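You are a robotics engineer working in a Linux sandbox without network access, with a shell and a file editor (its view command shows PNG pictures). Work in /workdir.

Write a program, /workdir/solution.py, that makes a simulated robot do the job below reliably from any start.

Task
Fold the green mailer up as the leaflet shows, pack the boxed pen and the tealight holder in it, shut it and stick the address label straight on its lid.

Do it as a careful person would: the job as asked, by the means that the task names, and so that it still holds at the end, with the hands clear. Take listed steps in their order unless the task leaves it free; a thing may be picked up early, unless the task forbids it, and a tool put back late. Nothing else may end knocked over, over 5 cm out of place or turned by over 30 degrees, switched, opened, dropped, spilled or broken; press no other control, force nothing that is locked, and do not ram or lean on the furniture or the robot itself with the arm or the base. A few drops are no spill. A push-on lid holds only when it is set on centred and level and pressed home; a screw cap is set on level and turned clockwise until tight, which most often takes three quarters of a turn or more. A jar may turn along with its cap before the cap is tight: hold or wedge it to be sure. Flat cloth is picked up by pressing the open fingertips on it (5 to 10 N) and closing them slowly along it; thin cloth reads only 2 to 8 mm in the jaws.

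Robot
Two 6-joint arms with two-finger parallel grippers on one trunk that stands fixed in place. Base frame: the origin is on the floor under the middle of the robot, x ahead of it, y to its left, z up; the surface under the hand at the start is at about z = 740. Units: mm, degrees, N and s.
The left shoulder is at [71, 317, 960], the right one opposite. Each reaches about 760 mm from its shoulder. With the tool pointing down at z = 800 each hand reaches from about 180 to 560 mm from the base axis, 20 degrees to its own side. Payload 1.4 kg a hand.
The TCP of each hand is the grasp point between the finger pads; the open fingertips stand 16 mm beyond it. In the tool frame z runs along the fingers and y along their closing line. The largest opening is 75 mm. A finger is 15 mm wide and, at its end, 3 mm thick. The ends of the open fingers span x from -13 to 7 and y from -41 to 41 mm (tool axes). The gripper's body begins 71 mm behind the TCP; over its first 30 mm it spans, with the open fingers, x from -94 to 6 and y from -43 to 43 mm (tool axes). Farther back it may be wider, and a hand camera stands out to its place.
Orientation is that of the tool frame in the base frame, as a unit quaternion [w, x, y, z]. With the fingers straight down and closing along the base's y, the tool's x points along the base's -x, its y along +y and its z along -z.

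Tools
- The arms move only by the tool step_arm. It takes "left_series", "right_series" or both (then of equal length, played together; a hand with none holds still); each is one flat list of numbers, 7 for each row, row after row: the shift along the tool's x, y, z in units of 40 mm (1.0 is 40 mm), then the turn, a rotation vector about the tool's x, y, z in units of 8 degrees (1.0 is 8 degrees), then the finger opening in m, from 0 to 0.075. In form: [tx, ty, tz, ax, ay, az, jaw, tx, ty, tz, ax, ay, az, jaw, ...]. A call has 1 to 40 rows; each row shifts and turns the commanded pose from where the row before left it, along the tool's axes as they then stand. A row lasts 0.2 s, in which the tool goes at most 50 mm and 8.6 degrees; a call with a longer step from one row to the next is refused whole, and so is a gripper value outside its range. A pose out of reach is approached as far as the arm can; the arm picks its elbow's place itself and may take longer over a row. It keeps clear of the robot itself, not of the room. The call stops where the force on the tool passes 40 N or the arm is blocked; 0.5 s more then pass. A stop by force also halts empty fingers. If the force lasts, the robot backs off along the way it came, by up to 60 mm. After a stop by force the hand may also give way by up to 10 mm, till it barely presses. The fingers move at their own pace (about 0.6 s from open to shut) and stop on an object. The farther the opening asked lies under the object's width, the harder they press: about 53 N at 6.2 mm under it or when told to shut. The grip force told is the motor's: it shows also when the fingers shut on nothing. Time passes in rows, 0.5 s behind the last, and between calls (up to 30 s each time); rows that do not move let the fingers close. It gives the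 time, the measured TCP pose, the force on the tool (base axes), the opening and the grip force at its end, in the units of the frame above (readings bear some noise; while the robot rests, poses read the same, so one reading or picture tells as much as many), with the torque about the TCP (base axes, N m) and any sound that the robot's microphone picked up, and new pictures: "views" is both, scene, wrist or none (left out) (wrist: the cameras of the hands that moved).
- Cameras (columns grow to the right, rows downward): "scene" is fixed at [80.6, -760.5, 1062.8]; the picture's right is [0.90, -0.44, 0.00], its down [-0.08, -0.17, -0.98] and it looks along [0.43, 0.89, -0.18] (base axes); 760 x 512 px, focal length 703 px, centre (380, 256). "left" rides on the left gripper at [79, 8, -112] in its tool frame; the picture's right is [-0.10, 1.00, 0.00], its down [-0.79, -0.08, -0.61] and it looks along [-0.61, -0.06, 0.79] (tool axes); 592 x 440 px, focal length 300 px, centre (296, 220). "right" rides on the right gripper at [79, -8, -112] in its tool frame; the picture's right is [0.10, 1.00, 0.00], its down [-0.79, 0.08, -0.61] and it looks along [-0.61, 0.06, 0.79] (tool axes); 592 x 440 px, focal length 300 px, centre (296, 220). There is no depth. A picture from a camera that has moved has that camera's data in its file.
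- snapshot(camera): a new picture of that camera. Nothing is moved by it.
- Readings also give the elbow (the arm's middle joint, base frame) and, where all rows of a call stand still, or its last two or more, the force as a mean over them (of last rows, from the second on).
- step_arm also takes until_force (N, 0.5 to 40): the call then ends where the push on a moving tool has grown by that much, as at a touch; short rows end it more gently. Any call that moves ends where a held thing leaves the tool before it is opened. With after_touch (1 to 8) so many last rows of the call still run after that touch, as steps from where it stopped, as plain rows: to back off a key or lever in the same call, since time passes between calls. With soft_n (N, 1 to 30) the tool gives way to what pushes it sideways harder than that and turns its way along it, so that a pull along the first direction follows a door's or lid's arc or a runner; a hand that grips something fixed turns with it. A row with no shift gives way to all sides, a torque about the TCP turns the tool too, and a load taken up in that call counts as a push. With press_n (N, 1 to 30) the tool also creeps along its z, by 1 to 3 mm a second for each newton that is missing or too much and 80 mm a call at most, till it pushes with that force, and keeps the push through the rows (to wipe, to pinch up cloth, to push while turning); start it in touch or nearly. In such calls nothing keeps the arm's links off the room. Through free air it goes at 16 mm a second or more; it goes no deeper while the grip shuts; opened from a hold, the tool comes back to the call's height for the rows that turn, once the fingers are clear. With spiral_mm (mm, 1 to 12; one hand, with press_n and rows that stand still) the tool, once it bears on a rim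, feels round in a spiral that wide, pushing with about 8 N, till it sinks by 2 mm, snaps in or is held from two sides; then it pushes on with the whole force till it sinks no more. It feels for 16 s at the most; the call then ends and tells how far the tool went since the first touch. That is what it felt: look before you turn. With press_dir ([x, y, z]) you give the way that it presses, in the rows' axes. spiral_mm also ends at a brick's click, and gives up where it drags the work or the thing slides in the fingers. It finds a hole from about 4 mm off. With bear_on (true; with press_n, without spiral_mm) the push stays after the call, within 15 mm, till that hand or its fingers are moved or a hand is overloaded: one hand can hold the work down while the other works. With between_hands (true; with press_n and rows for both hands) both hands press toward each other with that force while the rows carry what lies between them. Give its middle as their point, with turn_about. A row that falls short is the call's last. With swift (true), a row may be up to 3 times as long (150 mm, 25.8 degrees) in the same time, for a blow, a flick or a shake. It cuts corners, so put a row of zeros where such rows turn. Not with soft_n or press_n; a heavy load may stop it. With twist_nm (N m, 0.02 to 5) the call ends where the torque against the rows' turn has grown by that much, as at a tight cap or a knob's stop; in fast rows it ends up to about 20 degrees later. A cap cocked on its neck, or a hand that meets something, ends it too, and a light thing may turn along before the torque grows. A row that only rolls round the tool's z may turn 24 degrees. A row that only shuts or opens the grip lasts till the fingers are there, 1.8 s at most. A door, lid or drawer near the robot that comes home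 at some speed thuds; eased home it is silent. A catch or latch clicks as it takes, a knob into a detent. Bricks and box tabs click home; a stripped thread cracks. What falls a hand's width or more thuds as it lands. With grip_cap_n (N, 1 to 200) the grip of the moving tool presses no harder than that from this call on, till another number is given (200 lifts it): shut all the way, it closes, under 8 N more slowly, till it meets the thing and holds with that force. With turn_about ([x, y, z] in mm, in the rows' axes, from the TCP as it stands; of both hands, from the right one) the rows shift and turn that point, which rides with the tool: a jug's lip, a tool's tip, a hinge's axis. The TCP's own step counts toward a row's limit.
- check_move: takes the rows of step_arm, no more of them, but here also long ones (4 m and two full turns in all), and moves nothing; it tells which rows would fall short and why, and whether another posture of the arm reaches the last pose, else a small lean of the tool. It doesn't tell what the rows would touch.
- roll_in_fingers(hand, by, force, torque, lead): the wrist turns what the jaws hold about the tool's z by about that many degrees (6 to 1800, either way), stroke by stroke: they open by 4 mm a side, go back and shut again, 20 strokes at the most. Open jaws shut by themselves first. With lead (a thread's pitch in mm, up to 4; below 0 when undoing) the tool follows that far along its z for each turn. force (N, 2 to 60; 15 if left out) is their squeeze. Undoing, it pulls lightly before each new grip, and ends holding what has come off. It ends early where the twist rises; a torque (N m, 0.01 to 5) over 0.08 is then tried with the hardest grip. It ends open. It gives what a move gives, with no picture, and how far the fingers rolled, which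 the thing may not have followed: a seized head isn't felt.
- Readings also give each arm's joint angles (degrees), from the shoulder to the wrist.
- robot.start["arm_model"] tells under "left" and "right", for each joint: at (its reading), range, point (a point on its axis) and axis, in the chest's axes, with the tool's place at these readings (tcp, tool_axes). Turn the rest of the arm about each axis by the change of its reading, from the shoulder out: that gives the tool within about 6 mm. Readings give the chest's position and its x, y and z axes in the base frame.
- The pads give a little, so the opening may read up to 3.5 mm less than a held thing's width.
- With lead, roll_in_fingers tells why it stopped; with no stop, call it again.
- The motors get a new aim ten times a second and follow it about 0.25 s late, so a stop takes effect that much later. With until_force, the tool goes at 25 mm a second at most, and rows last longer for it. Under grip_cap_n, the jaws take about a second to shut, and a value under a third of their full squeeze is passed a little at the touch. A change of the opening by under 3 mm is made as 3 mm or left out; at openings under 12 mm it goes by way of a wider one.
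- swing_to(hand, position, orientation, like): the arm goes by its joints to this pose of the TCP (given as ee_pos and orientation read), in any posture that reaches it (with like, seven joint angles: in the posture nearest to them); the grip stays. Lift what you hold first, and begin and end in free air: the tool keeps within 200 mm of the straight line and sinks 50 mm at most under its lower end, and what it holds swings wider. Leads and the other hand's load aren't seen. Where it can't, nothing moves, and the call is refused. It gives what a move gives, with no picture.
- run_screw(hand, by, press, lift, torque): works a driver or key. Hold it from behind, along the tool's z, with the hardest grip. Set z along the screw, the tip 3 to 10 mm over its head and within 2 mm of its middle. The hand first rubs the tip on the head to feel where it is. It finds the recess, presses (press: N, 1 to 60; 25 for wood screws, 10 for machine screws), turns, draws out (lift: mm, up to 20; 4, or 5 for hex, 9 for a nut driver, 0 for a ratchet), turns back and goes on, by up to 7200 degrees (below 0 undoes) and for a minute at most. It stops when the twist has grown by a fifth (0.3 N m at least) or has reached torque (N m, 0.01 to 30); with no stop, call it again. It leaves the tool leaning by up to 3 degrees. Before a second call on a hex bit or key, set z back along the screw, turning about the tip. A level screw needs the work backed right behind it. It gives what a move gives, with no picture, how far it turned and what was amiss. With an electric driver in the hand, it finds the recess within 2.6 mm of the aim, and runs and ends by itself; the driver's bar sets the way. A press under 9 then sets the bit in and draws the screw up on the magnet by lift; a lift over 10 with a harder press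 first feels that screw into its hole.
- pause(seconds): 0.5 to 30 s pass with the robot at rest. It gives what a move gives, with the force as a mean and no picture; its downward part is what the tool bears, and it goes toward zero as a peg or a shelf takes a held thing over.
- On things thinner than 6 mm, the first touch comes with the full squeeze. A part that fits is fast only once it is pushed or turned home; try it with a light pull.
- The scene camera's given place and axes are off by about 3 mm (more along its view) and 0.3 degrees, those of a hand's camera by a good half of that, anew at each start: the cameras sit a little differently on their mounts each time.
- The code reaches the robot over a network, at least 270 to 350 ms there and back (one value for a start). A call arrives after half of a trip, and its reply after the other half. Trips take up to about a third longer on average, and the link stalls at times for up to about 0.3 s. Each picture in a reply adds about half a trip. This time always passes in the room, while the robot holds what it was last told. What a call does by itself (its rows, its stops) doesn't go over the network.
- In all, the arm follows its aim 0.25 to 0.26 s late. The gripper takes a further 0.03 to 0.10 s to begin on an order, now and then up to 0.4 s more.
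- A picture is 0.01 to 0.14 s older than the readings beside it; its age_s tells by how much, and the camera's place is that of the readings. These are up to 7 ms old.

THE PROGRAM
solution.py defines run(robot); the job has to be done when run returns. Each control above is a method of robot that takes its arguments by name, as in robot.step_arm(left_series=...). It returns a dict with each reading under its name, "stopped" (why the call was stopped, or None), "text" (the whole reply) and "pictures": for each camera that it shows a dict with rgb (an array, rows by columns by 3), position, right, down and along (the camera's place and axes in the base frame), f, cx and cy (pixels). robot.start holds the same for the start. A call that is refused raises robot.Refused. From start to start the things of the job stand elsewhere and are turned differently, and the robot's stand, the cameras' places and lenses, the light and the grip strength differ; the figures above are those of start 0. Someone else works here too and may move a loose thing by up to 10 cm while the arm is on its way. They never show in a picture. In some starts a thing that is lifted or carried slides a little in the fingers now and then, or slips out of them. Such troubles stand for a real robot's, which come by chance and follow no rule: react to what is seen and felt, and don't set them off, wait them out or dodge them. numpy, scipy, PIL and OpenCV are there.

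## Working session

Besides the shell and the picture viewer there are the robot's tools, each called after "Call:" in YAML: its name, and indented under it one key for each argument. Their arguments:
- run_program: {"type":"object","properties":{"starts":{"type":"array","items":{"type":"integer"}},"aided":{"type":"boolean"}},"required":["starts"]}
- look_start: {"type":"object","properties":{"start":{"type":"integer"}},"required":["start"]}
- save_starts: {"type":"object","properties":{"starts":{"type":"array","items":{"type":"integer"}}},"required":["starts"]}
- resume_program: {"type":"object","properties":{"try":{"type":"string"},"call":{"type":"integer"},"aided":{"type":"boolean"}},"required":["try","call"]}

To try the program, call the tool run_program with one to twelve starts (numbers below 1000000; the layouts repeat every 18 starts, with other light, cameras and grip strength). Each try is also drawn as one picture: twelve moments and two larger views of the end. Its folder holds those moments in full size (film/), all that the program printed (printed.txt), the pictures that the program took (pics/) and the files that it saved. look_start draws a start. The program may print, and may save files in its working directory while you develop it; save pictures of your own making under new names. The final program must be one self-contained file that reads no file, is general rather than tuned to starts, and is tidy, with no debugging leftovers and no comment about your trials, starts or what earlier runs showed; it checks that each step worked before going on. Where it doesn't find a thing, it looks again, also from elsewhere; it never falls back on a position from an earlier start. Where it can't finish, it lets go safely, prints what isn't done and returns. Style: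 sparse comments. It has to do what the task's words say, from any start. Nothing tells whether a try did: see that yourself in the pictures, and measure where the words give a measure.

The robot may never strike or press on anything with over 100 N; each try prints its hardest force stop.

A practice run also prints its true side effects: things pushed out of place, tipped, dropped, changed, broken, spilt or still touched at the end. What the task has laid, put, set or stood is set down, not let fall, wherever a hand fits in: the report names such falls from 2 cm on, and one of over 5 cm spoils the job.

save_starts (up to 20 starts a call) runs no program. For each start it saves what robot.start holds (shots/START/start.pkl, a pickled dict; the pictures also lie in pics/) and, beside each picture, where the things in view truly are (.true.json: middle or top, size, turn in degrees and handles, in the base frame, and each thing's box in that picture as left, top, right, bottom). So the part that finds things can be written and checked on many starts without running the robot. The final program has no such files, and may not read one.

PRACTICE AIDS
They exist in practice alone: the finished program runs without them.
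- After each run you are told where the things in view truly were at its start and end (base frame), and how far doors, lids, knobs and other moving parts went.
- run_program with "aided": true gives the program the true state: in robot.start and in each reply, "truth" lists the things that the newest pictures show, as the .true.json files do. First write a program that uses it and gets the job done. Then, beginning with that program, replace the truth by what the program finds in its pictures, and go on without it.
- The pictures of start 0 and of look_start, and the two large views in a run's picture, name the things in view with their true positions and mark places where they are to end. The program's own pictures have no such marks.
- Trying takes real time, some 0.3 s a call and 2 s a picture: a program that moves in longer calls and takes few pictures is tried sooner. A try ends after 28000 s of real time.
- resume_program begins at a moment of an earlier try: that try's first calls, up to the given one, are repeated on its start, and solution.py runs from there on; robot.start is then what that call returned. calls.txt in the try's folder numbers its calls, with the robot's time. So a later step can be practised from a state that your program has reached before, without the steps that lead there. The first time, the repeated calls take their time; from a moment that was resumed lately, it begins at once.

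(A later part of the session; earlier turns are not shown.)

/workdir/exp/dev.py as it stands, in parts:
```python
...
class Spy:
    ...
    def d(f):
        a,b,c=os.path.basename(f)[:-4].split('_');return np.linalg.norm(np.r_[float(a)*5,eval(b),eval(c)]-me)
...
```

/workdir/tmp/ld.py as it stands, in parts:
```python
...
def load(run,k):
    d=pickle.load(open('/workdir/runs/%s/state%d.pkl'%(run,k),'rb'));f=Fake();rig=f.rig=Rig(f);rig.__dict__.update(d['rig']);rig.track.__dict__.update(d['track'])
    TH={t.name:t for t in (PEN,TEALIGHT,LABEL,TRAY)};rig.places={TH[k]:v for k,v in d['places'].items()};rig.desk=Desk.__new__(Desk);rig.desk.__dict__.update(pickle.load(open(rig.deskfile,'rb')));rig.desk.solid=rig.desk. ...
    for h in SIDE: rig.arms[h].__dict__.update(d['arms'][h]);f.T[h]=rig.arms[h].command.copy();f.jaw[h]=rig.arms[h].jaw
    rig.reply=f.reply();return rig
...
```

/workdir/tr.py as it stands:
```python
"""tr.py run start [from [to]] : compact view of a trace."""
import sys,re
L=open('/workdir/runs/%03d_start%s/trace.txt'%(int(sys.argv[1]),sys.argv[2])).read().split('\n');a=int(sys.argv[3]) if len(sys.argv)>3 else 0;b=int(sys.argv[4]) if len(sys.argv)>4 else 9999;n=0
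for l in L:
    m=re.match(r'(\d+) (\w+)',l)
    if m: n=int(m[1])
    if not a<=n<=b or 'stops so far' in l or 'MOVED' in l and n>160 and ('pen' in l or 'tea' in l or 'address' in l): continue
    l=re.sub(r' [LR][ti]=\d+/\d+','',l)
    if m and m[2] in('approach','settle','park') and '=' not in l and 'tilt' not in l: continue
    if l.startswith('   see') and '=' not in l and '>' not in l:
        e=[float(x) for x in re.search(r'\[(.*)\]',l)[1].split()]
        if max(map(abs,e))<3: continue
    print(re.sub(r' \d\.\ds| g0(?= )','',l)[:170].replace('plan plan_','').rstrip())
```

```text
truly, parts that move: green mailer left wall top turns from 90 (shut) to 0 (open) degrees: 0 at the start, -0.1 to 98.9 on the way, 80.3 at the end; green mailer left back ear turns from 90 (shut) to 0 (open) degrees: 0 at the start, -35.7 to 170.4 on the way, 89.5 at the end; green mailer front wall turns from 90 (shut) to 0 (open) degrees: 0 at the start, 0 to 153.8 on the way, 89.3 at the end; green mailer left inner wall turns from 90 (shut) to 0 (open) degrees: 0 at the start, 0 to 110.7 on the way, 99.1 at the end; green mailer left outer wall turns from 90 (shut) to 0 (open) degrees: -0 at the start, -1 to 90.4 on the way, 89.7 at the end; green mailer back wall turns from 90 (shut) to 0 (open) degrees: -0 at the start, -0 to 143.2 on the way, 91 at the end; green mailer right outer wall turns from 90 (shut) to 0 (open) degrees: -0 at the start, -0 to 90.4 on the way, 89.7 at the end; green mailer right front ear turns from 90 (shut) to 0 (open) degrees: -0 at the start, -43.6 to 172 on the way, 89.5 at the end
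calls 25 44 75 113 145 170 184 221 252 253

start 137: the program ran to its end; ended at 882 s after 276 calls; force stops 0; side effects: none; picture: runs/103_start137/film.png
truly, at the start (base frame, mm): green mailer middle [393.0, -164.0, 741.0], turned -57.0 degrees; boxed pen middle [536.0, 209.0, 758.0], turned -145.0 degrees; green mailer inside top [396.0, -162.0, 743.0], turned -57.0 degrees; tealight holder middle [470.0, 273.0, 759.0], turned -147.0 degrees; address label middle [280.0, -463.0, 815.0], turned -92.0 degrees; green mailer right front ear middle [381.0, -316.0, 741.0], turned to -0.0 degrees (shut 90.0, open 0.0); green mailer front wall middle [314.0, -215.0, 741.0], turned to 0.0 degrees (shut 90.0, open 0.0); green mailer left inner wall middle [280.0, 11.0, 741.0], turned to 0.0 degrees (shut 90.0, open 0.0); green mailer right outer wall middle [465.0, -276.0, 741.0], turned to -0.0 degrees (shut 90.0, open 0.0); green mailer left wall top middle [300.0, -21.0, 741.0], turned to 0.0 degrees (shut 90.0, open 0.0); green mailer right wall top middle [485.0, -308.0, 741.0], turned to 0.0 degrees (shut 90.0, open 0.0); green mailer left back ear middle [405.0, -13.0, 741.0], turned to 0.0 degrees (shut 90.0, open 0.0); green mailer left outer wall middle [321.0, -53.0, 741.0], turned to -0.0 degrees (shut 90.0, open 0.0); green mailer right inner wall middle [505.0, -340.0, 741.0], turned to 0.0 degrees (shut 90.0, open 0.0); label feeder middle [320.0, -465.0, 777.0], turned -92.0 degrees; green mailer right back ear middle [536.0, -217.0, 741.0], turned to 0.0 degrees (shut 90.0, open 0.0)
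truly, at the end (base frame, mm): green mailer middle [358.0, -40.0, 741.0], turned -94.0 degrees; address label middle [357.0, -60.0, 810.0], turned -92.0 degrees; label feeder middle [320.0, -465.0, 777.0], turned -92.0 degrees; green mailer right wall top middle [351.0, -135.0, 811.0], turned to 82.2 degrees (shut 90.0, open 0.0); green mailer right outer wall middle [351.0, -138.0, 776.0], turned to 89.7 degrees (shut 90.0, open 0.0); green mailer right front ear middle [318.0, -133.0, 775.0], turned to 89.5 degrees (shut 90.0, open 0.0); green mailer right inner wall middle [351.0, -131.0, 777.0], turned to 97.1 degrees (shut 90.0, open 0.0); green mailer right lid wing middle [353.0, -126.0, 782.0], turned to 92.1 degrees (shut 90.0, open 0.0); order board middle [512.0, 251.0, 744.0], turned -145.0 degrees; green mailer left wall top middle [365.0, 55.0, 811.0], turned to 82.1 degrees (shut 90.0, open 0.0); green mailer lid middle [358.0, -40.0, 808.0], turned to 91.3 degrees (shut 90.0, open 0.0); green mailer left outer wall middle [365.0, 58.0, 776.0], turned to 89.7 degrees (shut 90.0, open 0.0); green mailer left inner wall middle [365.0, 51.0, 777.0], turned to 97.3 degrees (shut 90.0, open 0.0); green mailer left lid wing middle [365.0, 41.0, 783.0], turned to 103.1 degrees (shut 90.0, open 0.0); green mailer front wall middle [299.0, -36.0, 776.0], turned to 89.3 degrees (shut 90.0, open 0.0); green mailer tuck flap middle [302.0, -36.0, 775.0], turned to 88.4 degrees (shut 90.0, open 0.0)
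truly, parts that move: green mailer right front ear turns from 90 (shut) to 0 (open) degrees: -0 at the start, -47.9 to 171.8 on the way, 89.5 at the end; green mailer front wall turns from 90 (shut) to 0 (open) degrees: 0 at the start, 0 to 155.2 on the way, 89.3 at the end; green mailer left inner wall turns from 90 (shut) to 0 (open) degrees: 0 at the start, -0.1 to 102.2 on the way, 97.3 at the end; green mailer right outer wall turns from 90 (shut) to 0 (open) degrees: -0 at the start, -0.1 to 90.4 on the way, 89.7 at the end; green mailer left wall top turns from 90 (shut) to 0 (open) degrees: 0 at the start, 0 to 99.3 on the way, 82.1 at the end; green mailer right wall top turns from 90 (shut) to 0 (open) degrees: 0 at the start, 0 to 98.9 on the way, 82.2 at the end; green mailer left back ear turns from 90 (shut) to 0 (open) degrees: 0 at the start, -35.4 to 172 on the way, 89.5 at the end; green mailer left outer wall turns from 90 (shut) to 0 (open) degrees: -0 at the start, -0.4 to 90.4 on the way, 89.7 at the end
calls 27 67 97 136 168 194 207 244 275 276

start 138: the program ran to its end; ended at 862 s after 270 calls; force stops 0; side effects: none; picture: runs/103_start138/film.png
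truly, at the start (base frame, mm): green mailer middle [382.0, -54.0, 741.0], turned -66.0 degrees; boxed pen middle [489.0, 251.0, 758.0], turned -166.0 degrees; green mailer inside top [386.0, -53.0, 743.0], turned -66.0 degrees; tealight holder middle [451.0, 335.0, 759.0], turned -168.0 degrees; address label middle [368.0, -435.0, 815.0], turned -89.0 degrees; green mailer front wall middle [296.0, -92.0, 741.0], turned to 0.0 degrees (shut 90.0, open 0.0); green mailer left inner wall middle [298.0, 136.0, 741.0], turned to 0.0 degrees (shut 90.0, open 0.0); green mailer left wall top middle [313.0, 102.0, 741.0], turned to 0.0 degrees (shut 90.0, open 0.0); green mailer right front ear middle [346.0, -203.0, 741.0], turned to -0.0 degrees (shut 90.0, open 0.0); green mailer left back ear middle [417.0, 94.0, 741.0], turned to 0.0 degrees (shut 90.0, open 0.0); green mailer left outer wall middle [328.0, 67.0, 741.0], turned to -0.0 degrees (shut 90.0, open 0.0); green mailer right outer wall middle [435.0, -176.0, 741.0], turned to -0.0 degrees (shut 90.0, open 0.0); green mailer left front ear middle [249.0, 20.0, 741.0], turned to -0.0 degrees (shut 90.0, open 0.0); green mailer left lid wing middle [506.0, 123.0, 741.0], turned to 0.0 degrees (shut 90.0, open 0.0); green mailer right wall top middle [451.0, -211.0, 741.0], turned to 0.0 degrees (shut 90.0, open 0.0); order board middle [479.0, 300.0, 744.0], turned -168.0 degrees
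truly, at the end (base frame, mm): green mailer middle [367.0, -22.0, 741.0], turned -93.0 degrees; address label middle [369.0, -42.0, 810.0], turned -90.0 degrees; label feeder middle [408.0, -435.0, 777.0], turned -89.0 degrees; green mailer right wall top middle [363.0, -117.0, 811.0], turned to 80.2 degrees (shut 90.0, open 0.0); order board middle [487.0, 301.0, 744.0], turned -166.0 degrees; green mailer right outer wall middle [363.0, -121.0, 776.0], turned to 89.7 degrees (shut 90.0, open 0.0); green mailer right inner wall middle [363.0, -113.0, 778.0], turned to 99.1 degrees (shut 90.0, open 0.0); green mailer left wall top middle [372.0, 73.0, 811.0], turned to 82.1 degrees (shut 90.0, open 0.0); green mailer left outer wall middle [372.0, 76.0, 776.0], turned to 89.7 degrees (shut 90.0, open 0.0); green mailer left inner wall middle [372.0, 69.0, 777.0], turned to 97.3 degrees (shut 90.0, open 0.0); green mailer left lid wing middle [372.0, 59.0, 783.0], turned to 103.1 degrees (shut 90.0, open 0.0); green mailer lid middle [368.0, -22.0, 808.0], turned to 91.3 degrees (shut 90.0, open 0.0); green mailer front wall middle [308.0, -19.0, 776.0], turned to 89.4 degrees (shut 90.0, open 0.0); green mailer tuck flap middle [311.0, -20.0, 775.0], turned to 88.3 degrees (shut 90.0, open 0.0); green mailer back wall middle [426.0, -25.0, 776.0], turned to 91.0 degrees (shut 90.0, open 0.0)
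truly, parts that move: green mailer front wall turns from 90 (shut) to 0 (open) degrees: 0 at the start, 0 to 153.3 on the way, 89.4 at the end; green mailer left inner wall turns from 90 (shut) to 0 (open) degrees: 0 at the start, 0 to 110.5 on the way, 97.3 at the end; green mailer left wall top turns from 90 (shut) to 0 (open) degrees: 0 at the start, 0 to 98 on the way, 82.1 at the end; green mailer right front ear turns from 90 (shut) to 0 (open) degrees: -0 at the start, -41.5 to 172 on the way, 89.5 at the end; green mailer left back ear turns from 90 (shut) to 0 (open) degrees: 0 at the start, -35.8 to 172 on the way, 89.5 at the end; green mailer left outer wall turns from 90 (shut) to 0 (open) degrees: -0 at the start, -1.2 to 90.4 on the way, 89.7 at the end; green mailer right outer wall turns from 90 (shut) to 0 (open) degrees: -0 at the start, -0.5 to 90.4 on the way, 89.7 at the end; green mailer left front ear turns from 90 (shut) to 0 (open) degrees: -0 at the start, -41.1 to 172 on the way, 89.5 at the end
calls 27 65 93 133 166 187 200 237 269 270

start 139: the program ran to its end; ended at 954 s after 297 calls; force stops 0; side effects: none; picture: runs/103_start139/film.png
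truly, at the start (base frame, mm): green mailer middle [320.0, -145.0, 741.0], turned -64.0 degrees; boxed pen middle [499.0, 196.0, 758.0], turned -114.0 degrees; green mailer inside top [324.0, -144.0, 743.0], turned -64.0 degrees; tealight holder middle [409.0, 217.0, 759.0], turned -116.0 degrees; address label middle [266.0, -524.0, 815.0], turned -70.0 degrees; green mailer left back ear middle [350.0, 4.0, 741.0], turned to 0.0 degrees (shut 90.0, open 0.0); green mailer left inner wall middle [229.0, 42.0, 741.0], turned to 0.0 degrees (shut 90.0, open 0.0); green mailer left wall top middle [245.0, 8.0, 741.0], turned to 0.0 degrees (shut 90.0, open 0.0); green mailer left lid wing middle [438.0, 37.0, 741.0], turned to 0.0 degrees (shut 90.0, open 0.0); green mailer left outer wall middle [262.0, -26.0, 741.0], turned to -0.0 degrees (shut 90.0, open 0.0); green mailer right front ear middle [290.0, -295.0, 741.0], turned to -0.0 degrees (shut 90.0, open 0.0); green mailer right outer wall middle [378.0, -265.0, 741.0], turned to -0.0 degrees (shut 90.0, open 0.0); order board middle [454.0, 218.0, 744.0], turned -116.0 degrees; green mailer front wall middle [236.0, -186.0, 741.0], turned to 0.0 degrees (shut 90.0, open 0.0); green mailer right wall top middle [395.0, -299.0, 741.0], turned to 0.0 degrees (shut 90.0, open 0.0); green mailer back wall middle [404.0, -104.0, 741.0], turned to -0.0 degrees (shut 90.0, open 0.0)
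truly, at the end (base frame, mm): green mailer middle [373.0, -37.0, 741.0], turned -96.0 degrees; address label middle [373.0, -57.0, 810.0], turned -93.0 degrees; label feeder middle [305.0, -511.0, 777.0], turned -72.0 degrees; green mailer right wall top middle [364.0, -132.0, 811.0], turned to 80.9 degrees (shut 90.0, open 0.0); green mailer right outer wall middle [364.0, -135.0, 776.0], turned to 89.7 degrees (shut 90.0, open 0.0); green mailer right front ear middle [331.0, -129.0, 775.0], turned to 89.5 degrees (shut 90.0, open 0.0); green mailer right inner wall middle [364.0, -128.0, 778.0], turned to 98.4 degrees (shut 90.0, open 0.0); green mailer right lid wing middle [366.0, -123.0, 782.0], turned to 91.9 degrees (shut 90.0, open 0.0); order board middle [456.0, 228.0, 744.0], turned -120.0 degrees; green mailer left wall top middle [382.0, 57.0, 811.0], turned to 80.1 degrees (shut 90.0, open 0.0); green mailer lid middle [373.0, -37.0, 808.0], turned to 91.2 degrees (shut 90.0, open 0.0); green mailer left outer wall middle [383.0, 61.0, 776.0], turned to 89.7 degrees (shut 90.0, open 0.0); green mailer left inner wall middle [382.0, 54.0, 778.0], turned to 99.2 degrees (shut 90.0, open 0.0); green mailer left lid wing middle [382.0, 43.0, 783.0], turned to 103.1 degrees (shut 90.0, open 0.0); green mailer front wall middle [314.0, -32.0, 776.0], turned to 89.3 degrees (shut 90.0, open 0.0); green mailer tuck flap middle [317.0, -32.0, 775.0], turned to 88.4 degrees (shut 90.0, open 0.0)
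truly, parts that move: green mailer left back ear turns from 90 (shut) to 0 (open) degrees: 0 at the start, -36.6 to 172 on the way, 89.5 at the end; green mailer left inner wall turns from 90 (shut) to 0 (open) degrees: 0 at the start, 0 to 111 on the way, 99.2 at the end; green mailer left wall top turns from 90 (shut) to 0 (open) degrees: 0 at the start, 0 to 99.2 on the way, 80.1 at the end; green mailer left lid wing turns from 90 (shut) to 0 (open) degrees: 0 at the start, -25.4 to 172 on the way, 103.1 at the end; green mailer left outer wall turns from 90 (shut) to 0 (open) degrees: -0 at the start, -0.9 to 90.4 on the way, 89.7 at the end; green mailer right front ear turns from 90 (shut) to 0 (open) degrees: -0 at the start, -46.9 to 172 on the way, 89.5 at the end; green mailer right outer wall turns from 90 (shut) to 0 (open) degrees: -0 at the start, -0.1 to 90.4 on the way, 89.7 at the end; green mailer front wall turns from 90 (shut) to 0 (open) degrees: 0 at the start, 0 to 154.7 on the way, 89.3 at the end
Trouble: a move fell short
calls 26 64 121 160 191 217 227 264 296 297

start 140: the program ran to its end; ended at 889 s after 278 calls; force stops 1, the hardest at 40 N; side effects: none; picture: runs/103_start140/film.png
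truly, at the start (base frame, mm): green mailer middle [432.0, -72.0, 741.0], turned -42.0 degrees; boxed pen middle [437.0, 371.0, 758.0], turned -12.0 degrees; green mailer inside top [435.0, -69.0, 743.0], turned -42.0 degrees; tealight holder middle [434.0, 278.0, 759.0], turned -14.0 degrees; address label middle [373.0, -443.0, 815.0], turned -67.0 degrees; green mailer left inner wall middle [277.0, 67.0, 741.0], turned to 0.0 degrees (shut 90.0, open 0.0); green mailer left wall top middle [305.0, 42.0, 741.0], turned to -0.0 degrees (shut 90.0, open 0.0); green mailer left outer wall middle [333.0, 16.0, 741.0], turned to -0.0 degrees (shut 90.0, open 0.0); green mailer left back ear middle [404.0, 77.0, 741.0], turned to 0.0 degrees (shut 90.0, open 0.0); green mailer left lid wing middle [472.0, 141.0, 741.0], turned to 0.0 degrees (shut 90.0, open 0.0); green mailer left front ear middle [281.0, -60.0, 741.0], turned to -0.0 degrees (shut 90.0, open 0.0); label feeder middle [410.0, -428.0, 777.0], turned -67.0 degrees; green mailer back wall middle [495.0, -2.0, 741.0], turned to -0.0 degrees (shut 90.0, open 0.0); order board middle [425.0, 322.0, 744.0], turned -14.0 degrees; green mailer lid middle [556.0, 66.0, 741.0], turned to -0.0 degrees (shut 90.0, open 0.0); green mailer front wall middle [370.0, -142.0, 741.0], turned to 0.0 degrees (shut 90.0, open 0.0)
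truly, at the end (base frame, mm): green mailer middle [430.0, 34.0, 741.0], turned -81.0 degrees; address label middle [433.0, 13.0, 810.0], turned -81.0 degrees; label feeder middle [409.0, -428.0, 777.0], turned -67.0 degrees; order board middle [425.0, 322.0, 744.0], turned -14.0 degrees; green mailer left wall top middle [415.0, 128.0, 811.0], turned to 78.8 degrees (shut 90.0, open 0.0); green mailer left outer wall middle [415.0, 132.0, 776.0], turned to 89.7 degrees (shut 90.0, open 0.0); green mailer left inner wall middle [416.0, 125.0, 778.0], turned to 100.5 degrees (shut 90.0, open 0.0); green mailer left lid wing middle [419.0, 115.0, 783.0], turned to 103.0 degrees (shut 90.0, open 0.0); green mailer right wall top middle [444.0, -60.0, 811.0], turned to 79.4 degrees (shut 90.0, open 0.0); green mailer right front ear middle [411.0, -65.0, 775.0], turned to 89.5 degrees (shut 90.0, open 0.0); green mailer right outer wall middle [444.0, -63.0, 776.0], turned to 89.7 degrees (shut 90.0, open 0.0); green mailer lid middle [430.0, 34.0, 808.0], turned to 91.3 degrees (shut 90.0, open 0.0); green mailer right inner wall middle [443.0, -56.0, 778.0], turned to 99.9 degrees (shut 90.0, open 0.0); green mailer front wall middle [371.0, 25.0, 776.0], turned to 89.3 degrees (shut 90.0, open 0.0); green mailer tuck flap middle [374.0, 26.0, 775.0], turned to 88.4 degrees (shut 90.0, open 0.0); green mailer back wall middle [487.0, 43.0, 776.0], turned to 91.0 degrees (shut 90.0, open 0.0)
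truly, parts that move: green mailer left inner wall turns from 90 (shut) to 0 (open) degrees: 0 at the start, 0 to 102.3 on the way, 100.5 at the end; green mailer left wall top turns from 90 (shut) to 0 (open) degrees: -0 at the start, -0 to 99.5 on the way, 78.8 at the end; green mailer left outer wall turns from 90 (shut) to 0 (open) degrees: -0 at the start, -0.3 to 90.4 on the way, 89.7 at the end; green mailer left back ear turns from 90 (shut) to 0 (open) degrees: 0 at the start, -35.4 to 169.5 on the way, 89.5 at the end; green mailer left lid wing turns from 90 (shut) to 0 (open) degrees: 0 at the start, -26.2 to 172 on the way, 103 at the end; green mailer left front ear turns from 90 (shut) to 0 (open) degrees: -0 at the start, -34.7 to 172 on the way, 89.5 at the end; green mailer back wall turns from 90 (shut) to 0 (open) degrees: -0 at the start, -0.1 to 142.4 on the way, 91 at the end; green mailer lid turns from 90 (shut) to 0 (open) degrees: -0 at the start, -2.2 to 91.5 on the way, 91.3 at the end
Trouble: stopped in row 15 (left hand): the force on the tool passed its limit 
calls 26 60 93 129 160 179 192 229 277 278

start 141: the program ran to its end; ended at 796 s after 259 calls; force stops 0; side effects: none; picture: runs/103_start141/film.png
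truly, at the start (base frame, mm): green mailer middle [402.0, 53.0, 741.0], turned -123.0 degrees; boxed pen middle [515.0, 401.0, 758.0], turned -84.0 degrees; green mailer inside top [405.0, 51.0, 743.0], turned -123.0 degrees; tealight holder middle [427.0, 374.0, 759.0], turned -86.0 degrees; address label middle [321.0, -381.0, 815.0], turned -123.0 degrees; green mailer right wall top middle [308.0, -90.0, 741.0], turned to 0.0 degrees (shut 90.0, open 0.0); green mailer right outer wall middle [329.0, -58.0, 741.0], turned to -0.0 degrees (shut 90.0, open 0.0); green mailer right front ear middle [259.0, 2.0, 741.0], turned to -0.0 degrees (shut 90.0, open 0.0); green mailer right inner wall middle [288.0, -121.0, 741.0], turned to 0.0 degrees (shut 90.0, open 0.0); green mailer right back ear middle [413.0, -99.0, 741.0], turned to 0.0 degrees (shut 90.0, open 0.0); green mailer left front ear middle [391.0, 205.0, 741.0], turned to -0.0 degrees (shut 90.0, open 0.0); green mailer front wall middle [324.0, 104.0, 741.0], turned to 0.0 degrees (shut 90.0, open 0.0); green mailer back wall middle [480.0, 2.0, 741.0], turned to -0.0 degrees (shut 90.0, open 0.0); green mailer left outer wall middle [475.0, 164.0, 741.0], turned to -0.0 degrees (shut 90.0, open 0.0); green mailer left wall top middle [496.0, 196.0, 741.0], turned to 0.0 degrees (shut 90.0, open 0.0); green mailer right lid wing middle [496.0, -143.0, 741.0], turned to 0.0 degrees (shut 90.0, open 0.0)
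truly, at the end (base frame, mm): green mailer middle [403.0, 22.0, 741.0], turned -85.0 degrees; address label middle [405.0, 1.0, 810.0], turned -82.0 degrees; label feeder middle [355.0, -402.0, 777.0], turned -124.0 degrees; order board middle [465.0, 397.0, 744.0], turned -86.0 degrees; green mailer left wall top middle [396.0, 117.0, 811.0], turned to 80.4 degrees (shut 90.0, open 0.0); green mailer left outer wall middle [395.0, 120.0, 776.0], turned to 89.7 degrees (shut 90.0, open 0.0); green mailer left inner wall middle [396.0, 113.0, 778.0], turned to 98.9 degrees (shut 90.0, open 0.0); green mailer left lid wing middle [398.0, 103.0, 783.0], turned to 103.1 degrees (shut 90.0, open 0.0); green mailer right wall top middle [411.0, -73.0, 811.0], turned to 81.0 degrees (shut 90.0, open 0.0); green mailer right front ear middle [378.0, -76.0, 775.0], turned to 89.5 degrees (shut 90.0, open 0.0); green mailer right outer wall middle [411.0, -76.0, 776.0], turned to 89.7 degrees (shut 90.0, open 0.0); green mailer right inner wall middle [411.0, -69.0, 778.0], turned to 98.3 degrees (shut 90.0, open 0.0); green mailer lid middle [404.0, 22.0, 808.0], turned to 91.2 degrees (shut 90.0, open 0.0); green mailer front wall middle [344.0, 17.0, 776.0], turned to 89.3 degrees (shut 90.0, open 0.0); green mailer tuck flap middle [347.0, 17.0, 775.0], turned to 88.4 degrees (shut 90.0, open 0.0); green mailer back wall middle [462.0, 26.0, 776.0], turned to 91.1 degrees (shut 90.0, open 0.0)
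truly, parts that move: green mailer right wall top turns from 90 (shut) to 0 (open) degrees: 0 at the start, 0 to 98.3 on the way, 81 at the end; green mailer right outer wall turns from 90 (shut) to 0 (open) degrees: -0 at the start, -0 to 90.4 on the way, 89.7 at the end; green mailer right front ear turns from 90 (shut) to 0 (open) degrees: -0 at the start, -44.9 to 172 on the way, 89.5 at the end; green mailer right inner wall turns from 90 (shut) to 0 (open) degrees: 0 at the start, 0 to 111.6 on the way, 98.3 at the end; green mailer right back ear turns from 90 (shut) to 0 (open) degrees: 0 at the start, -38.1 to 171.5 on the way, 89.5 at the end; green mailer left front ear turns from 90 (shut) to 0 (open) degrees: -0 at the start, -45.3 to 172 on the way, 89.5 at the end; green mailer front wall turns from 90 (shut) to 0 (open) degrees: 0 at the start, -0.1 to 154.4 on the way, 89.3 at the end; green mailer back wall turns from 90 (shut) to 0 (open) degrees: -0 at the start, -0 to 144.2 on the way, 91.1 at the end
calls 27 50 81 112 157 179 194 231 258 259

start 142: the program ran to its end; ended at 811 s after 237 calls; force stops 0; side effects: none; picture: runs/103_start142/film.png
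truly, at the start (base frame, mm): green mailer middle [319.0, 113.0, 741.0], turned -69.0 degrees; boxed pen middle [517.0, 512.0, 758.0], turned -32.0 degrees; green mailer inside top [323.0, 115.0, 743.0], turned -69.0 degrees; tealight holder middle [483.0, 427.0, 759.0], turned -34.0 degrees; address label middle [341.0, -307.0, 815.0], turned -94.0 degrees; green mailer right front ear middle [277.0, -33.0, 741.0], turned to -0.0 degrees (shut 90.0, open 0.0); green mailer front wall middle [232.0, 80.0, 741.0], turned to 0.0 degrees (shut 90.0, open 0.0); green mailer right outer wall middle [367.0, -11.0, 741.0], turned to -0.0 degrees (shut 90.0, open 0.0); green mailer right wall top middle [381.0, -46.0, 741.0], turned to 0.0 degrees (shut 90.0, open 0.0); green mailer right inner wall middle [394.0, -81.0, 741.0], turned to 0.0 degrees (shut 90.0, open 0.0); green mailer left inner wall middle [245.0, 308.0, 741.0], turned to 0.0 degrees (shut 90.0, open 0.0); green mailer left back ear middle [362.0, 260.0, 741.0], turned to 0.0 degrees (shut 90.0, open 0.0); green mailer left wall top middle [258.0, 273.0, 741.0], turned to 0.0 degrees (shut 90.0, open 0.0); green mailer right back ear middle [449.0, 33.0, 741.0], turned to 0.0 degrees (shut 90.0, open 0.0); green mailer left outer wall middle [272.0, 238.0, 741.0], turned to -0.0 degrees (shut 90.0, open 0.0); green mailer left lid wing middle [452.0, 285.0, 741.0], turned to 0.0 degrees (shut 90.0, open 0.0)
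truly, at the end (base frame, mm): green mailer middle [423.0, 124.0, 741.0], turned -81.0 degrees; boxed pen middle [517.0, 513.0, 758.0], turned -32.0 degrees; green mailer inside top [427.0, 125.0, 743.0], turned -81.0 degrees; tealight holder middle [483.0, 427.0, 759.0], turned -34.0 degrees; address label middle [341.0, -307.0, 815.0], turned -94.0 degrees; label feeder middle [381.0, -310.0, 777.0], turned -94.0 degrees; green mailer left lid wing middle [463.0, 243.0, 869.0], turned to -18.6 degrees (shut 90.0, open 0.0); green mailer left wall top middle [408.0, 218.0, 811.0], turned to 87.2 degrees (shut 90.0, open 0.0); green mailer left front ear middle [376.0, 213.0, 775.0], turned to 89.5 degrees (shut 90.0, open 0.0); green mailer left outer wall middle [407.0, 221.0, 776.0], turned to 89.6 degrees (shut 90.0, open 0.0); green mailer left inner wall middle [409.0, 214.0, 777.0], turned to 92.2 degrees (shut 90.0, open 0.0); green mailer tuck flap middle [459.0, 130.0, 954.0], turned to -0.0 degrees (shut 90.0, open 0.0); green mailer lid middle [473.0, 132.0, 867.0], turned to 9.0 degrees (shut 90.0, open 0.0); green mailer front wall middle [365.0, 114.0, 776.0], turned to 89.8 degrees (shut 90.0, open 0.0); order board middle [489.0, 471.0, 744.0], turned -34.0 degrees; green mailer back wall middle [482.0, 134.0, 776.0], turned to 90.0 degrees (shut 90.0, open 0.0)
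truly, parts that move: green mailer right front ear turns from 90 (shut) to 0 (open) degrees: -0 at the start, -42.9 to 172 on the way, 90.6 at the end; green mailer front wall turns from 90 (shut) to 0 (open) degrees: 0 at the start, 0 to 153.7 on the way, 89.8 at the end; green mailer right outer wall turns from 90 (shut) to 0 (open) degrees: -0 at the start, -6.4 to 64 on the way, 31.8 at the end; green mailer right wall top turns from 90 (shut) to 0 (open) degrees: 0 at the start, 0 to 14.2 on the way, 1.1 at the end; green mailer right inner wall turns from 90 (shut) to 0 (open) degrees: 0 at the start, 0 to 14.7 on the way, 1.2 at the end; green mailer left inner wall turns from 90 (shut) to 0 (open) degrees: 0 at the start, 0 to 109.3 on the way, 92.2 at the end; green mailer left back ear turns from 90 (shut) to 0 (open) degrees: 0 at the start, -37.3 to 171.7 on the way, 90 at the end; green mailer left wall top turns from 90 (shut) to 0 (open) degrees: 0 at the start, 0 to 99.2 on the way, 87.2 at the end
Trouble: the right wall does not roll over
Trouble: the right wall does not roll over
Trouble: the right wall does not roll over
Trouble: the right wall does not roll over
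ERROR in fold the second side wall @237 Failed() 
calls 25 58 94 133
```

```bash
cd /workdir && cp -r src old/src_run103; python3 tr.py 103 142 133 190 | cut -c1-170
```

```text
133 let_go:1061 L e -1,-1,-2 F -1,-2,-3 g30 dM -3,0,-4 Ro=0
== fold the first side wall done: call 133 t 457
   see approach:1378 err [-2.1  3.  -0. ] L>4,-1,0
136 take_hold:1466 L e 0,0,0 F -1,-1,2 g35 dM 2,-3,0
137 take_hold:1467 L e 0,-1,-2 F 0,0,1 g9 dM 2,-3,0
   plan second_side:1880 right 15.8 413,107,-82 way 0
138 carry:1480 L e 0,-1,-2 F 2,-1,1 g9 dM -22,92,16
139 second_side:1881 L e -1,-2,-3 F 1,0,14 g9 dM 3,-3,0
141 push_ears:1798 R e 0,-1,0 F 1,-11,3 dM 2,-3,0
142 push_ears:1799 R e 0,14,13 F 2,-2,1 dM 3,-3,1 Rbe=167 Rw=-1
143 push_ears:1800 R e 1,0,-2 F -1,-3,-2 dM 3,-3,1 Rbe=86
   see push_ears:1801 err [-1.9  3.3 -0.1]
   see approach:1378 err [-2.4  4.9 -0.2]
145 push_ears:1798 R e 0,-1,-1 F 1,-2,2 dM 2,-5,0
  ! 146 the right forearm leant on something, up to 5 N
146 push_ears:1799 R e -5,-10,-1 F 4,-7,3 dM 3,-3,0 Rfe=172
147 push_ears:1800 R e 0,-1,-2 F 0,4,-4 dM 3,-3,0 Rfe=91 Rw=1
   see push_ears:1801 err [-2.3  3.7 -0.1]
148 approach:1377 R e 0,1,-1 F -1,-2,0 g8 dM 2,-4,0 lid=9
149 roll_side:1809 L e -2,-4,-3 F 1,2,-2 g9 dM -4,-1,0 tilt 5
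150 roll_side:1810 R e 6,2,-3 F 3,1,-1 g8 dM -3,2,0 tilt 5
151 roll_side:1811 L e -4,-4,-2 F -3,-3,15 g9 dM -1,2,0 Ro=8 Rt=4 Ri=4
   see roll_side:1813 err [-2.4  2.9 -0.3] Rt=-1/4 L>6,2,0 R>5,3,0
152 roll_side:1815 R e 3,7,4 F 1,7,-1 g20 dM 2,-3,0 Ro=28 Rt=11 Ri=10
153 roll_side:1815 R e 4,3,-1 F 3,0,-2 g42 dM 2,-3,0 Ro=60 Rt=8 Ri=7 Rbe=87
154 roll_side:1815 R e 60,33,4 F 16,3,6 g71 dM 15,20,7 Ro=54 Rt=14 Ri=14 Li=96 Lt=84
155 roll_side:1817 R e -5,0,3 F -1,0,-2 g30 dM 9,9,2 Ro=27 Rt=1 Ri=1
TROUBLE @155 the right wall does not roll over second_side:1884 roll_side:1819
156 let_go:1061 L e 0,0,-1 F -2,-1,-2 g34 dM 8,3,2
157 let_go:1061 R e 0,0,0 F -1,6,-2 g55 dM 8,3,2
158 park:1129 L e 0,0,1 F 0,0,0 g34 dM 8,3,2 Rbe=86
160 review:1389 L e 1,0,-3 F 3,2,2 dM 8,3,2
161 review:1389 L e 0,0,1 F -1,-5,-2 dM 8,3,2
162 review:1389 L e -1,1,1 F 1,1,2 dM 8,3,2
164 review:1389 R e 1,1,0 F 0,-5,-1 dM 8,3,2
165 review:1389 R e 0,-1,-1 F 2,-1,-1 dM 8,3,2
166 review:1389 R e 0,1,1 F -2,1,1 dM 8,3,2
170 take_hold:1466 L e -1,-1,-1 F -1,-2,2 g35 dM 1,-3,0
171 take_hold:1467 L e -1,-1,-1 F 0,-1,1 g9 dM 1,-2,0
   see take_hold:1468 err [-1.3  3.5 -0.4]
   plan second_side:1880 right 15.5 413,107,-82 way 0
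172 carry:1480 L e -1,0,0 F 0,-1,0 g9 dM -3,-17,-2
   see carry:1482 err [-1.4  3.7 -0.2]
173 second_side:1881 L e 0,-2,-2 F 2,0,12 g9 dM 0,-4,0
   see approach:1378 err [-0.9  3.2 -0.2]
175 roll_side:1809 L e -2,-3,-3 F 1,1,-2 g9 dM -2,0,0 tilt 5
176 roll_side:1810 R e 0,-1,-2 F 0,2,1 g8 dM -2,0,0 tilt 5
177 roll_side:1811 L e -2,-2,-2 F 0,-1,15 g9 dM 2,1,0
   see roll_side:1813 err [-2.   3.4  0.3] L>4,0,0 R>4,-2,0
178 roll_side:1815 R e -3,1,3 F 0,2,-1 g20 dM 2,-3,0 Ro=40
179 roll_side:1815 R e 4,0,-3 F 1,7,-3 g42 dM 2,-3,0 Ro=63 Rt=4 Ri=3 Rbe=87
180 roll_side:1815 R e 60,30,2 F 18,-3,6 g71 dM 14,22,7 Ro=55 Rt=13 Ri=13 Li=94 Lt=85
181 roll_side:1817 R e -5,-2,2 F -1,-1,-2 g30 dM 7,10,2 Rt=1 Ri=1
TROUBLE @181 the right wall does not roll over second_side:1884 roll_side:1819
182 let_go:1061 L e -1,0,-1 F 1,4,-2 g34 dM 6,6,2 Ro=29
183 let_go:1061 R e 0,-1,0 F 0,5,-1 g55 dM 6,6,2
184 park:1129 L e -1,1,0 F 1,-1,0 g34 dM 6,6,2 Rbe=86
186 review:1389 L e 0,1,-1 F 0,-1,1 dM 6,6,2
187 review:1389 L e 0,1,0 F 1,1,0 dM 6,6,2
188 review:1389 L e 0,1,1 F 1,0,1 dM 6,6,2
190 review:1389 R e -1,0,-1 F 1,-1,1 dM 6,6,2
```

```bash
cd /workdir && for s in 139 140 138; do echo "=== $s"; grep -n "TROUBLE\|MOVED\|^  !" runs/103_start$s/trace.txt | grep -v "held thing\|click" | cut -c1-220; done; grep -h "^  !" runs/103_start*/trace.txt | grep -v "held thing\|click" | sed 's/^  ! [0-9]* //' | cut -c1-90 | sort | uniq -c | sort -rn | head -20
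```

```text
=== 139
66:  MOVED 64 boxed pen 1,7,0
67:  MOVED 64 tealight holder 3,13,0
68:  MOVED 64 order board 2,10,0
90:  ! 73 left hand out of reach, approached as far as the arm can: row 8 (row 8: the arm would meet the robot's body; short by 11.0 mm and 2.0 degrees)
92:TROUBLE @73 a move fell short raise_front:1679 turn_wall:1647 take_ear:1614 move:1175
93:  ! 74 left hand out of reach, approached as far as the arm can: row 3 (row 3: the arm would meet the robot's body; short by 12.0 mm and 0.0 degrees)
95:  ! 75 left hand out of reach, approached as far as the arm can: row 3 (row 3: the arm would meet the robot's body; short by 12.0 mm and 0.0 degrees)
=== 140
324:  ! 258 stopped in row 15 (left hand): the force on the tool passed its limit at 40 N (the readings are from after the stop); the commande FL [0.6, -1.0, 0.9] FR [0.0, 0.6, 0.7]
326:TROUBLE @258 stopped in row 15 (left hand): the force on the tool passed  label:2376 move:1052 play:1027
=== 138
97:  MOVED 85 boxed pen 9,1,0
98:  MOVED 85 tealight holder 7,0,0
124:  MOVED 102 order board 8,1,0
      2 the right forearm leant on something, up to 5 N
      2 the right forearm leant on something, up to 4 N
      2 the left forearm leant on something, up to 5 N
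      2 left hand out of reach, approached as far as the arm can: row 3 (row 3: the arm would meet
      1 stopped in row 3 (right hand): the arm was blocked; the commanded pose is now the measured
      1 stopped in row 3 (left hand): the arm was blocked; the commanded pose is now the measured 
      1 stopped in row 15 (left hand): the force on the tool passed its limit at 40 N (the reading
      1 right hand out of reach, approached as far as the arm can: row 10 (row 10: the arm would m
      1 left hand out of reach, approached as far as the arm can: row 8 (row 8: the arm would meet
```

```bash
cd /workdir && grep -n "lid=" runs/103_start142/trace.txt | head; grep -h "leant" -A1 runs/103_start*/trace.txt | cut -c1-110; cat > tmp/pic.py <<'EOF'
import pickle,sys,cv2,numpy as np
run=sys.argv[1];want=[a.split(':') for a in sys.argv[3:]];sc=float(sys.argv[2]);f=open('/workdir/runs/%s/sees.pkl'%run,'rb');D={}
while True:
    try: d=pickle.load(f)
    except EOFError: break
    D.setdefault(d['n'],d)
ims=[]
for n,c in want:
    P=D[int(n)]['reply']['pictures'];c=[k for k in P if k[0]==c][0];im=cv2.imdecode(P[c]['rgb'],1)[...,::-1].copy();im=cv2.resize(im,(int(760*sc),int(512*sc)),interpolation=cv2.INTER_AREA);cv2.putText(im,n+c[0],(5,18),0,.6,(0,255,255),2);ims.append(im)
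while len(ims)%2 and len(ims)>1: ims.append(ims[0]*0)
cv2.imwrite('/tmp/m.png',np.vstack([np.hstack(ims[i:i+2]) for i in range(0,len(ims),2)]))
EOF
rm -f /tmp/m.png; python3 tmp/pic.py 103_start142 0.7 144:s 147:s 148:s 151:s
```

```text
45:53 turn_wall:1651 L e -12,-15,-9 F -23,-2,29 g2 dM -28,-23,-14 Lbe=-33 Lo=0 Lw=-43 back=143 lid=20
46:54 raise_back:1663 L e -1,-1,-3 F -1,-3,2 g2 dM 29,-6,14 tilt 5 Lbe=-28 Lo=2 Lw=-40 back=69 lid=23
47:   see raise_back:1664 1.6s err [-28.9   6.  -14.5] Lbe=-17/-28 Rbe=-4/0 Lw=0/-40 back=82/69 lid=-0/23
52:55 carry:1480 L e -1,0,-3 F -3,-4,0 g2 dM 108,-82,8 tilt 4 Lbe=-31 Lfe=1 lid=21
53:   see carry:1482 0.5s err [-1.6  7.4 -0.5] Rbe=-7/0 Lw=-2/-39 back=80/68 lid=4/21 tuck=6/0 L>0,11,-5
54:56 carry:1480 L e -1,-1,-1 F -1,-2,2 g2 dM 6,-9,-4 tilt 4 Lbe=-35 Lo=0 back=73 lid=20
55:   see carry:1482 0.2s err [-3.8 10.1 -0.4] Ro=4/0 Rbe=-5/0 Lw=-22/-39 back=81/73 lid=9/20 tuck=7/0
58:58 let_go:1061 L e 0,-1,-1 F -6,-12,2 g30 dM 9,-11,-2 Lbe=-12 Lo=0 Lw=-18 back=72 lid=10
155:124 roll_side:1821 R e 1,0,-4 F -1,8,5 g2 dM 2,-4,0 tilt 2 back=90 lid=4
163:131 latch:1837 L e -1,1,0 F 1,0,0 g16 dM 7,-6,-2 lid=7
  ! 139 the right forearm leant on something, up to 5 N
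139 push_ears:1799 R e 1,-12,-1 F 6,-7,5 g0 dM 0,4,0 Rfe=172
  ! 140 the right forearm leant on something, up to 4 N
140 push_ears:1800 R e 3,-2,-2 F 0,3,0 g0 dM -1,4,0 Rfe=89
--
  ! 126 the right forearm leant on something, up to 4 N
126 push_ears:1799 R e -5,-12,-2 F 1,-2,1 g0 dM -2,-2,0 Rfe=172
--
  ! 149 the left forearm leant on something, up to 5 N
149 push_ears:1799 L e 2,-12,0 F -4,-2,-1 g0 dM 0,-2,0 Lfe=172
  ! 150 the left forearm leant on something, up to 5 N
150 push_ears:1800 L e 0,0,0 F 1,-3,0 g0 dM -1,-2,0 Lw=1 Lfe=90
--
  ! 146 the right forearm leant on something, up to 5 N
146 push_ears:1799 R e -5,-10,-1 F 4,-7,3 g0 dM 3,-3,0 Rfe=172
```

View /tmp/m.png

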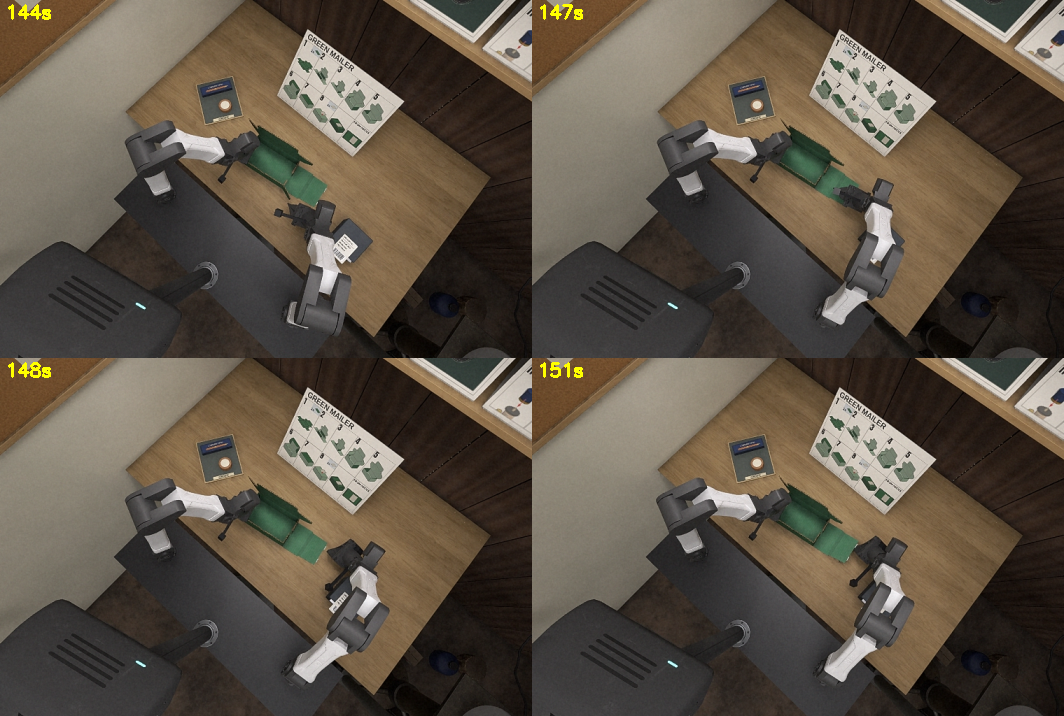

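```bash
cd /workdir && python3 tr.py 103 142 44 60 | cut -c1-170; rm -f /tmp/m.png; python3 tmp/pic.py 103_start142 0.8 54:s 54:l; grep -h "turn_wall.*back=1[34]" runs/10[23]_start*/trace.txt | cut -c1-120
```

```text
46 take_ear:1630 L e -2,-3,-2 F 0,0,0 g30 dM -1,-1,0
47 take_ear:1631 L e -3,-1,1 F -1,-2,1 g30 dM -1,-1,0 Lbe=39
48 take_ear:1632 L e -2,-1,0 F 0,-1,1 g2 dM -1,-1,0
49 take_ear:1635 R e -1,0,-1 F 0,-3,-1 dM -1,-1,0
   plan turn_wall:1649 left 6.9 447,0,-58 way 0
51 turn_wall:1651 L e -2,-21,-5 F -1,3,1 g2 dM 42,-38,3 Lbe=25 back=53
52 turn_wall:1651 L e -2,-20,-5 F -2,-5,8 g2 dM -3,-29,-7 tilt 2 Lbe=3 Lo=1 back=86
53 turn_wall:1651 L e -12,-15,-9 F -23,-2,29 g2 dM -28,-23,-14 Lbe=-33 Lo=0 Lw=-43 back=143 lid=20
54 raise_back:1663 L e -1,-1,-3 F -1,-3,2 g2 dM 29,-6,14 tilt 5 Lbe=-28 Lo=2 Lw=-40 back=69 lid=23
   see raise_back:1664 err [-28.9   6.  -14.5] Lbe=-17/-28 Rbe=-4/0 Lw=0/-40 back=82/69 lid=-0/23
   plan plan:1493 left 6.5 520,-74,-68 way 0
   plan plan:1494 left 7.9 380,120,-78 way 0
   plan plan:1493 right 10.2 440,93,-52 way 0
   plan plan:1494 right 9.9 386,86,-75 way 0
55 carry:1480 L e -1,0,-3 F -3,-4,0 g2 dM 108,-82,8 tilt 4 Lbe=-31 Lfe=1 lid=21
   see carry:1482 err [-1.6  7.4 -0.5] Rbe=-7/0 Lw=-2/-39 back=80/68 lid=4/21 tuck=6/0 L>0,11,-5
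56 carry:1480 L e -1,-1,-1 F -1,-2,2 g2 dM 6,-9,-4 tilt 4 Lbe=-35 Lo=0 back=73 lid=20
   see carry:1482 err [-3.8 10.1 -0.4] Ro=4/0 Rbe=-5/0 Lw=-22/-39 back=81/73 lid=9/20 tuck=7/0
57 carry:1480 L e -1,-1,-3 F 2,3,-1 g2 dM 2,-13,-2 tilt 4 Lbe=-37 Lo=2 back=79
   see carry:1482 err [-5.6 13.1 -0.8] Ro=4/0 Lw=-26/-39 tuck=5/0
58 let_go:1061 L e 0,-1,-1 F -6,-12,2 g30 dM 9,-11,-2 Lbe=-12 Lo=0 Lw=-18 back=72 lid=10
   see raise_back:1667 err [-4.7 10.9 -0.6] L>-5,-12,2
== raise the back wall done: call 58 t 214
   plan plan:1493 left 65.8 555,-74,-59 way 0
   plan plan:1494 left 14.3 360,133,-75 way 0
   plan plan:1493 right 42.4 527,-140,-62 way 0
   plan plan:1494 right 21.7 406,106,-75 way 0
   see approach:1378 err [-5.   9.1 -0.5]
60 take_hold:1466 L e 1,0,2 F 2,6,-2 g35 dM 5,-9,1
50 turn_wall:1639 L e -2,-1,-4 F -5,3,13 g2 dM -5,-24,-9 back=142 Lbe=-34 Lw=-26
77 turn_wall:1639 L e 7,-28,-7 F -6,-2,18 g2 dM -21,-24,-4 back=143 Lbe=-37 Lw=-52 lid=4 Rbe=-9
80 turn_wall:1639 L e 9,-18,-6 F -6,0,14 g2 dM -5,-39,-8 Lbe=-35 Lw=-27 back=142
43 turn_wall:1639 L e 6,-26,-7 F -5,-1,17 g2 dM -8,-48,-8 Lbe=-35 back=142 Lw=-27 lid=1
90 turn_wall:1639 L e 3,-19,-1 F -7,-2,21 g2 dM -1,-25,-8 Lbe=-38 back=142
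52 turn_wall:1639 L e 12,-13,-3 F -4,0,14 g2 dM 0,-36,-2 back=142 Lbe=-35 Lw=-27
54 turn_wall:1639 L e 0,1,-5 F -1,0,13 g2 dM -12,-8,-6 Lbe=-35 back=143
50 turn_wall:1639 L e 4,-19,-5 F -5,-1,16 g2 dM -18,-34,-10 back=142 Lbe=-36 Lw=-28 lid=1
88 turn_wall:1639 R e 0,-2,-5 F 2,1,14 g2 dM -8,9,4 Rbe=-37 back=144
52 turn_wall:1639 L e 6,-11,-3 F -3,-1,14 g2 dM -13,-29,-6 Lbe=-34 back=142 Lw=-1
60 turn_wall:1639 L e 6,-11,-4 F -5,-2,16 g2 dM -5,-35,-10 Lo=0 Lbe=-34 back=142
50 turn_wall:1639 R e -12,-16,-3 F 6,0,12 g2 dM 5,33,-2 Lbe=-10 back=143 Rbe=-37 Rw=-38 lid=2
48 turn_wall:1651 L e 6,-19,-5 F -5,-3,16 g2 dM -12,-29,-7 Lo=0 Lbe=-34 back=141 Rbe=-6
48 turn_wall:1651 L e 8,-15,-5 F -3,2,12 g2 dM 0,-35,-3 back=144 Lbe=-36 lid=2 Lw=-25
76 turn_wall:1651 R e -12,-15,-3 F 6,1,13 g2 dM 20,24,-7 Lbe=-11 lid=3 back=144 Rbe=-39 Rw=-50
50 turn_wall:1651 L e 1,1,-5 F -2,2,11 g2 dM -12,-11,-7 Lbe=-34 back=143
44 turn_wall:1651 L e 4,-18,-5 F -3,0,13 g2 dM -16,-35,-13 Lbe=-35 back=142
41 turn_wall:1651 L e 8,-16,-3 F -4,0,13 g2 dM -14,-32,-6 Lbe=-35 back=143 Lw=-18 lid=3
63 turn_wall:1651 L e 5,-13,-3 F -1,0,13 g2 dM -13,-15,-10 Lbe=-35 back=142
61 turn_wall:1651 L e 7,-17,-4 F -5,0,12 g2 dM -2,-31,-8 Lbe=-35 Lw=-27 back=142 lid=1
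60 turn_wall:1651 L e 9,-17,-6 F -9,1,15 g2 dM 4,-38,-5 Lbe=-36 Lw=-25 back=143
56 turn_wall:1651 L e 10,-12,-3 F -5,1,12 g2 dM 1,-35,-4 Lbe=-35 Lw=-26 back=142 Rbe=-8
47 turn_wall:1651 R e 3,-4,-6 F 3,2,14 g2 dM -11,8,5 Rbe=-38 back=144
53 turn_wall:1651 L e -12,-15,-9 F -23,-2,29 g2 dM -28,-23,-14 Lbe=-33 Lo=0 Lw=-43 back=143 lid=20
```

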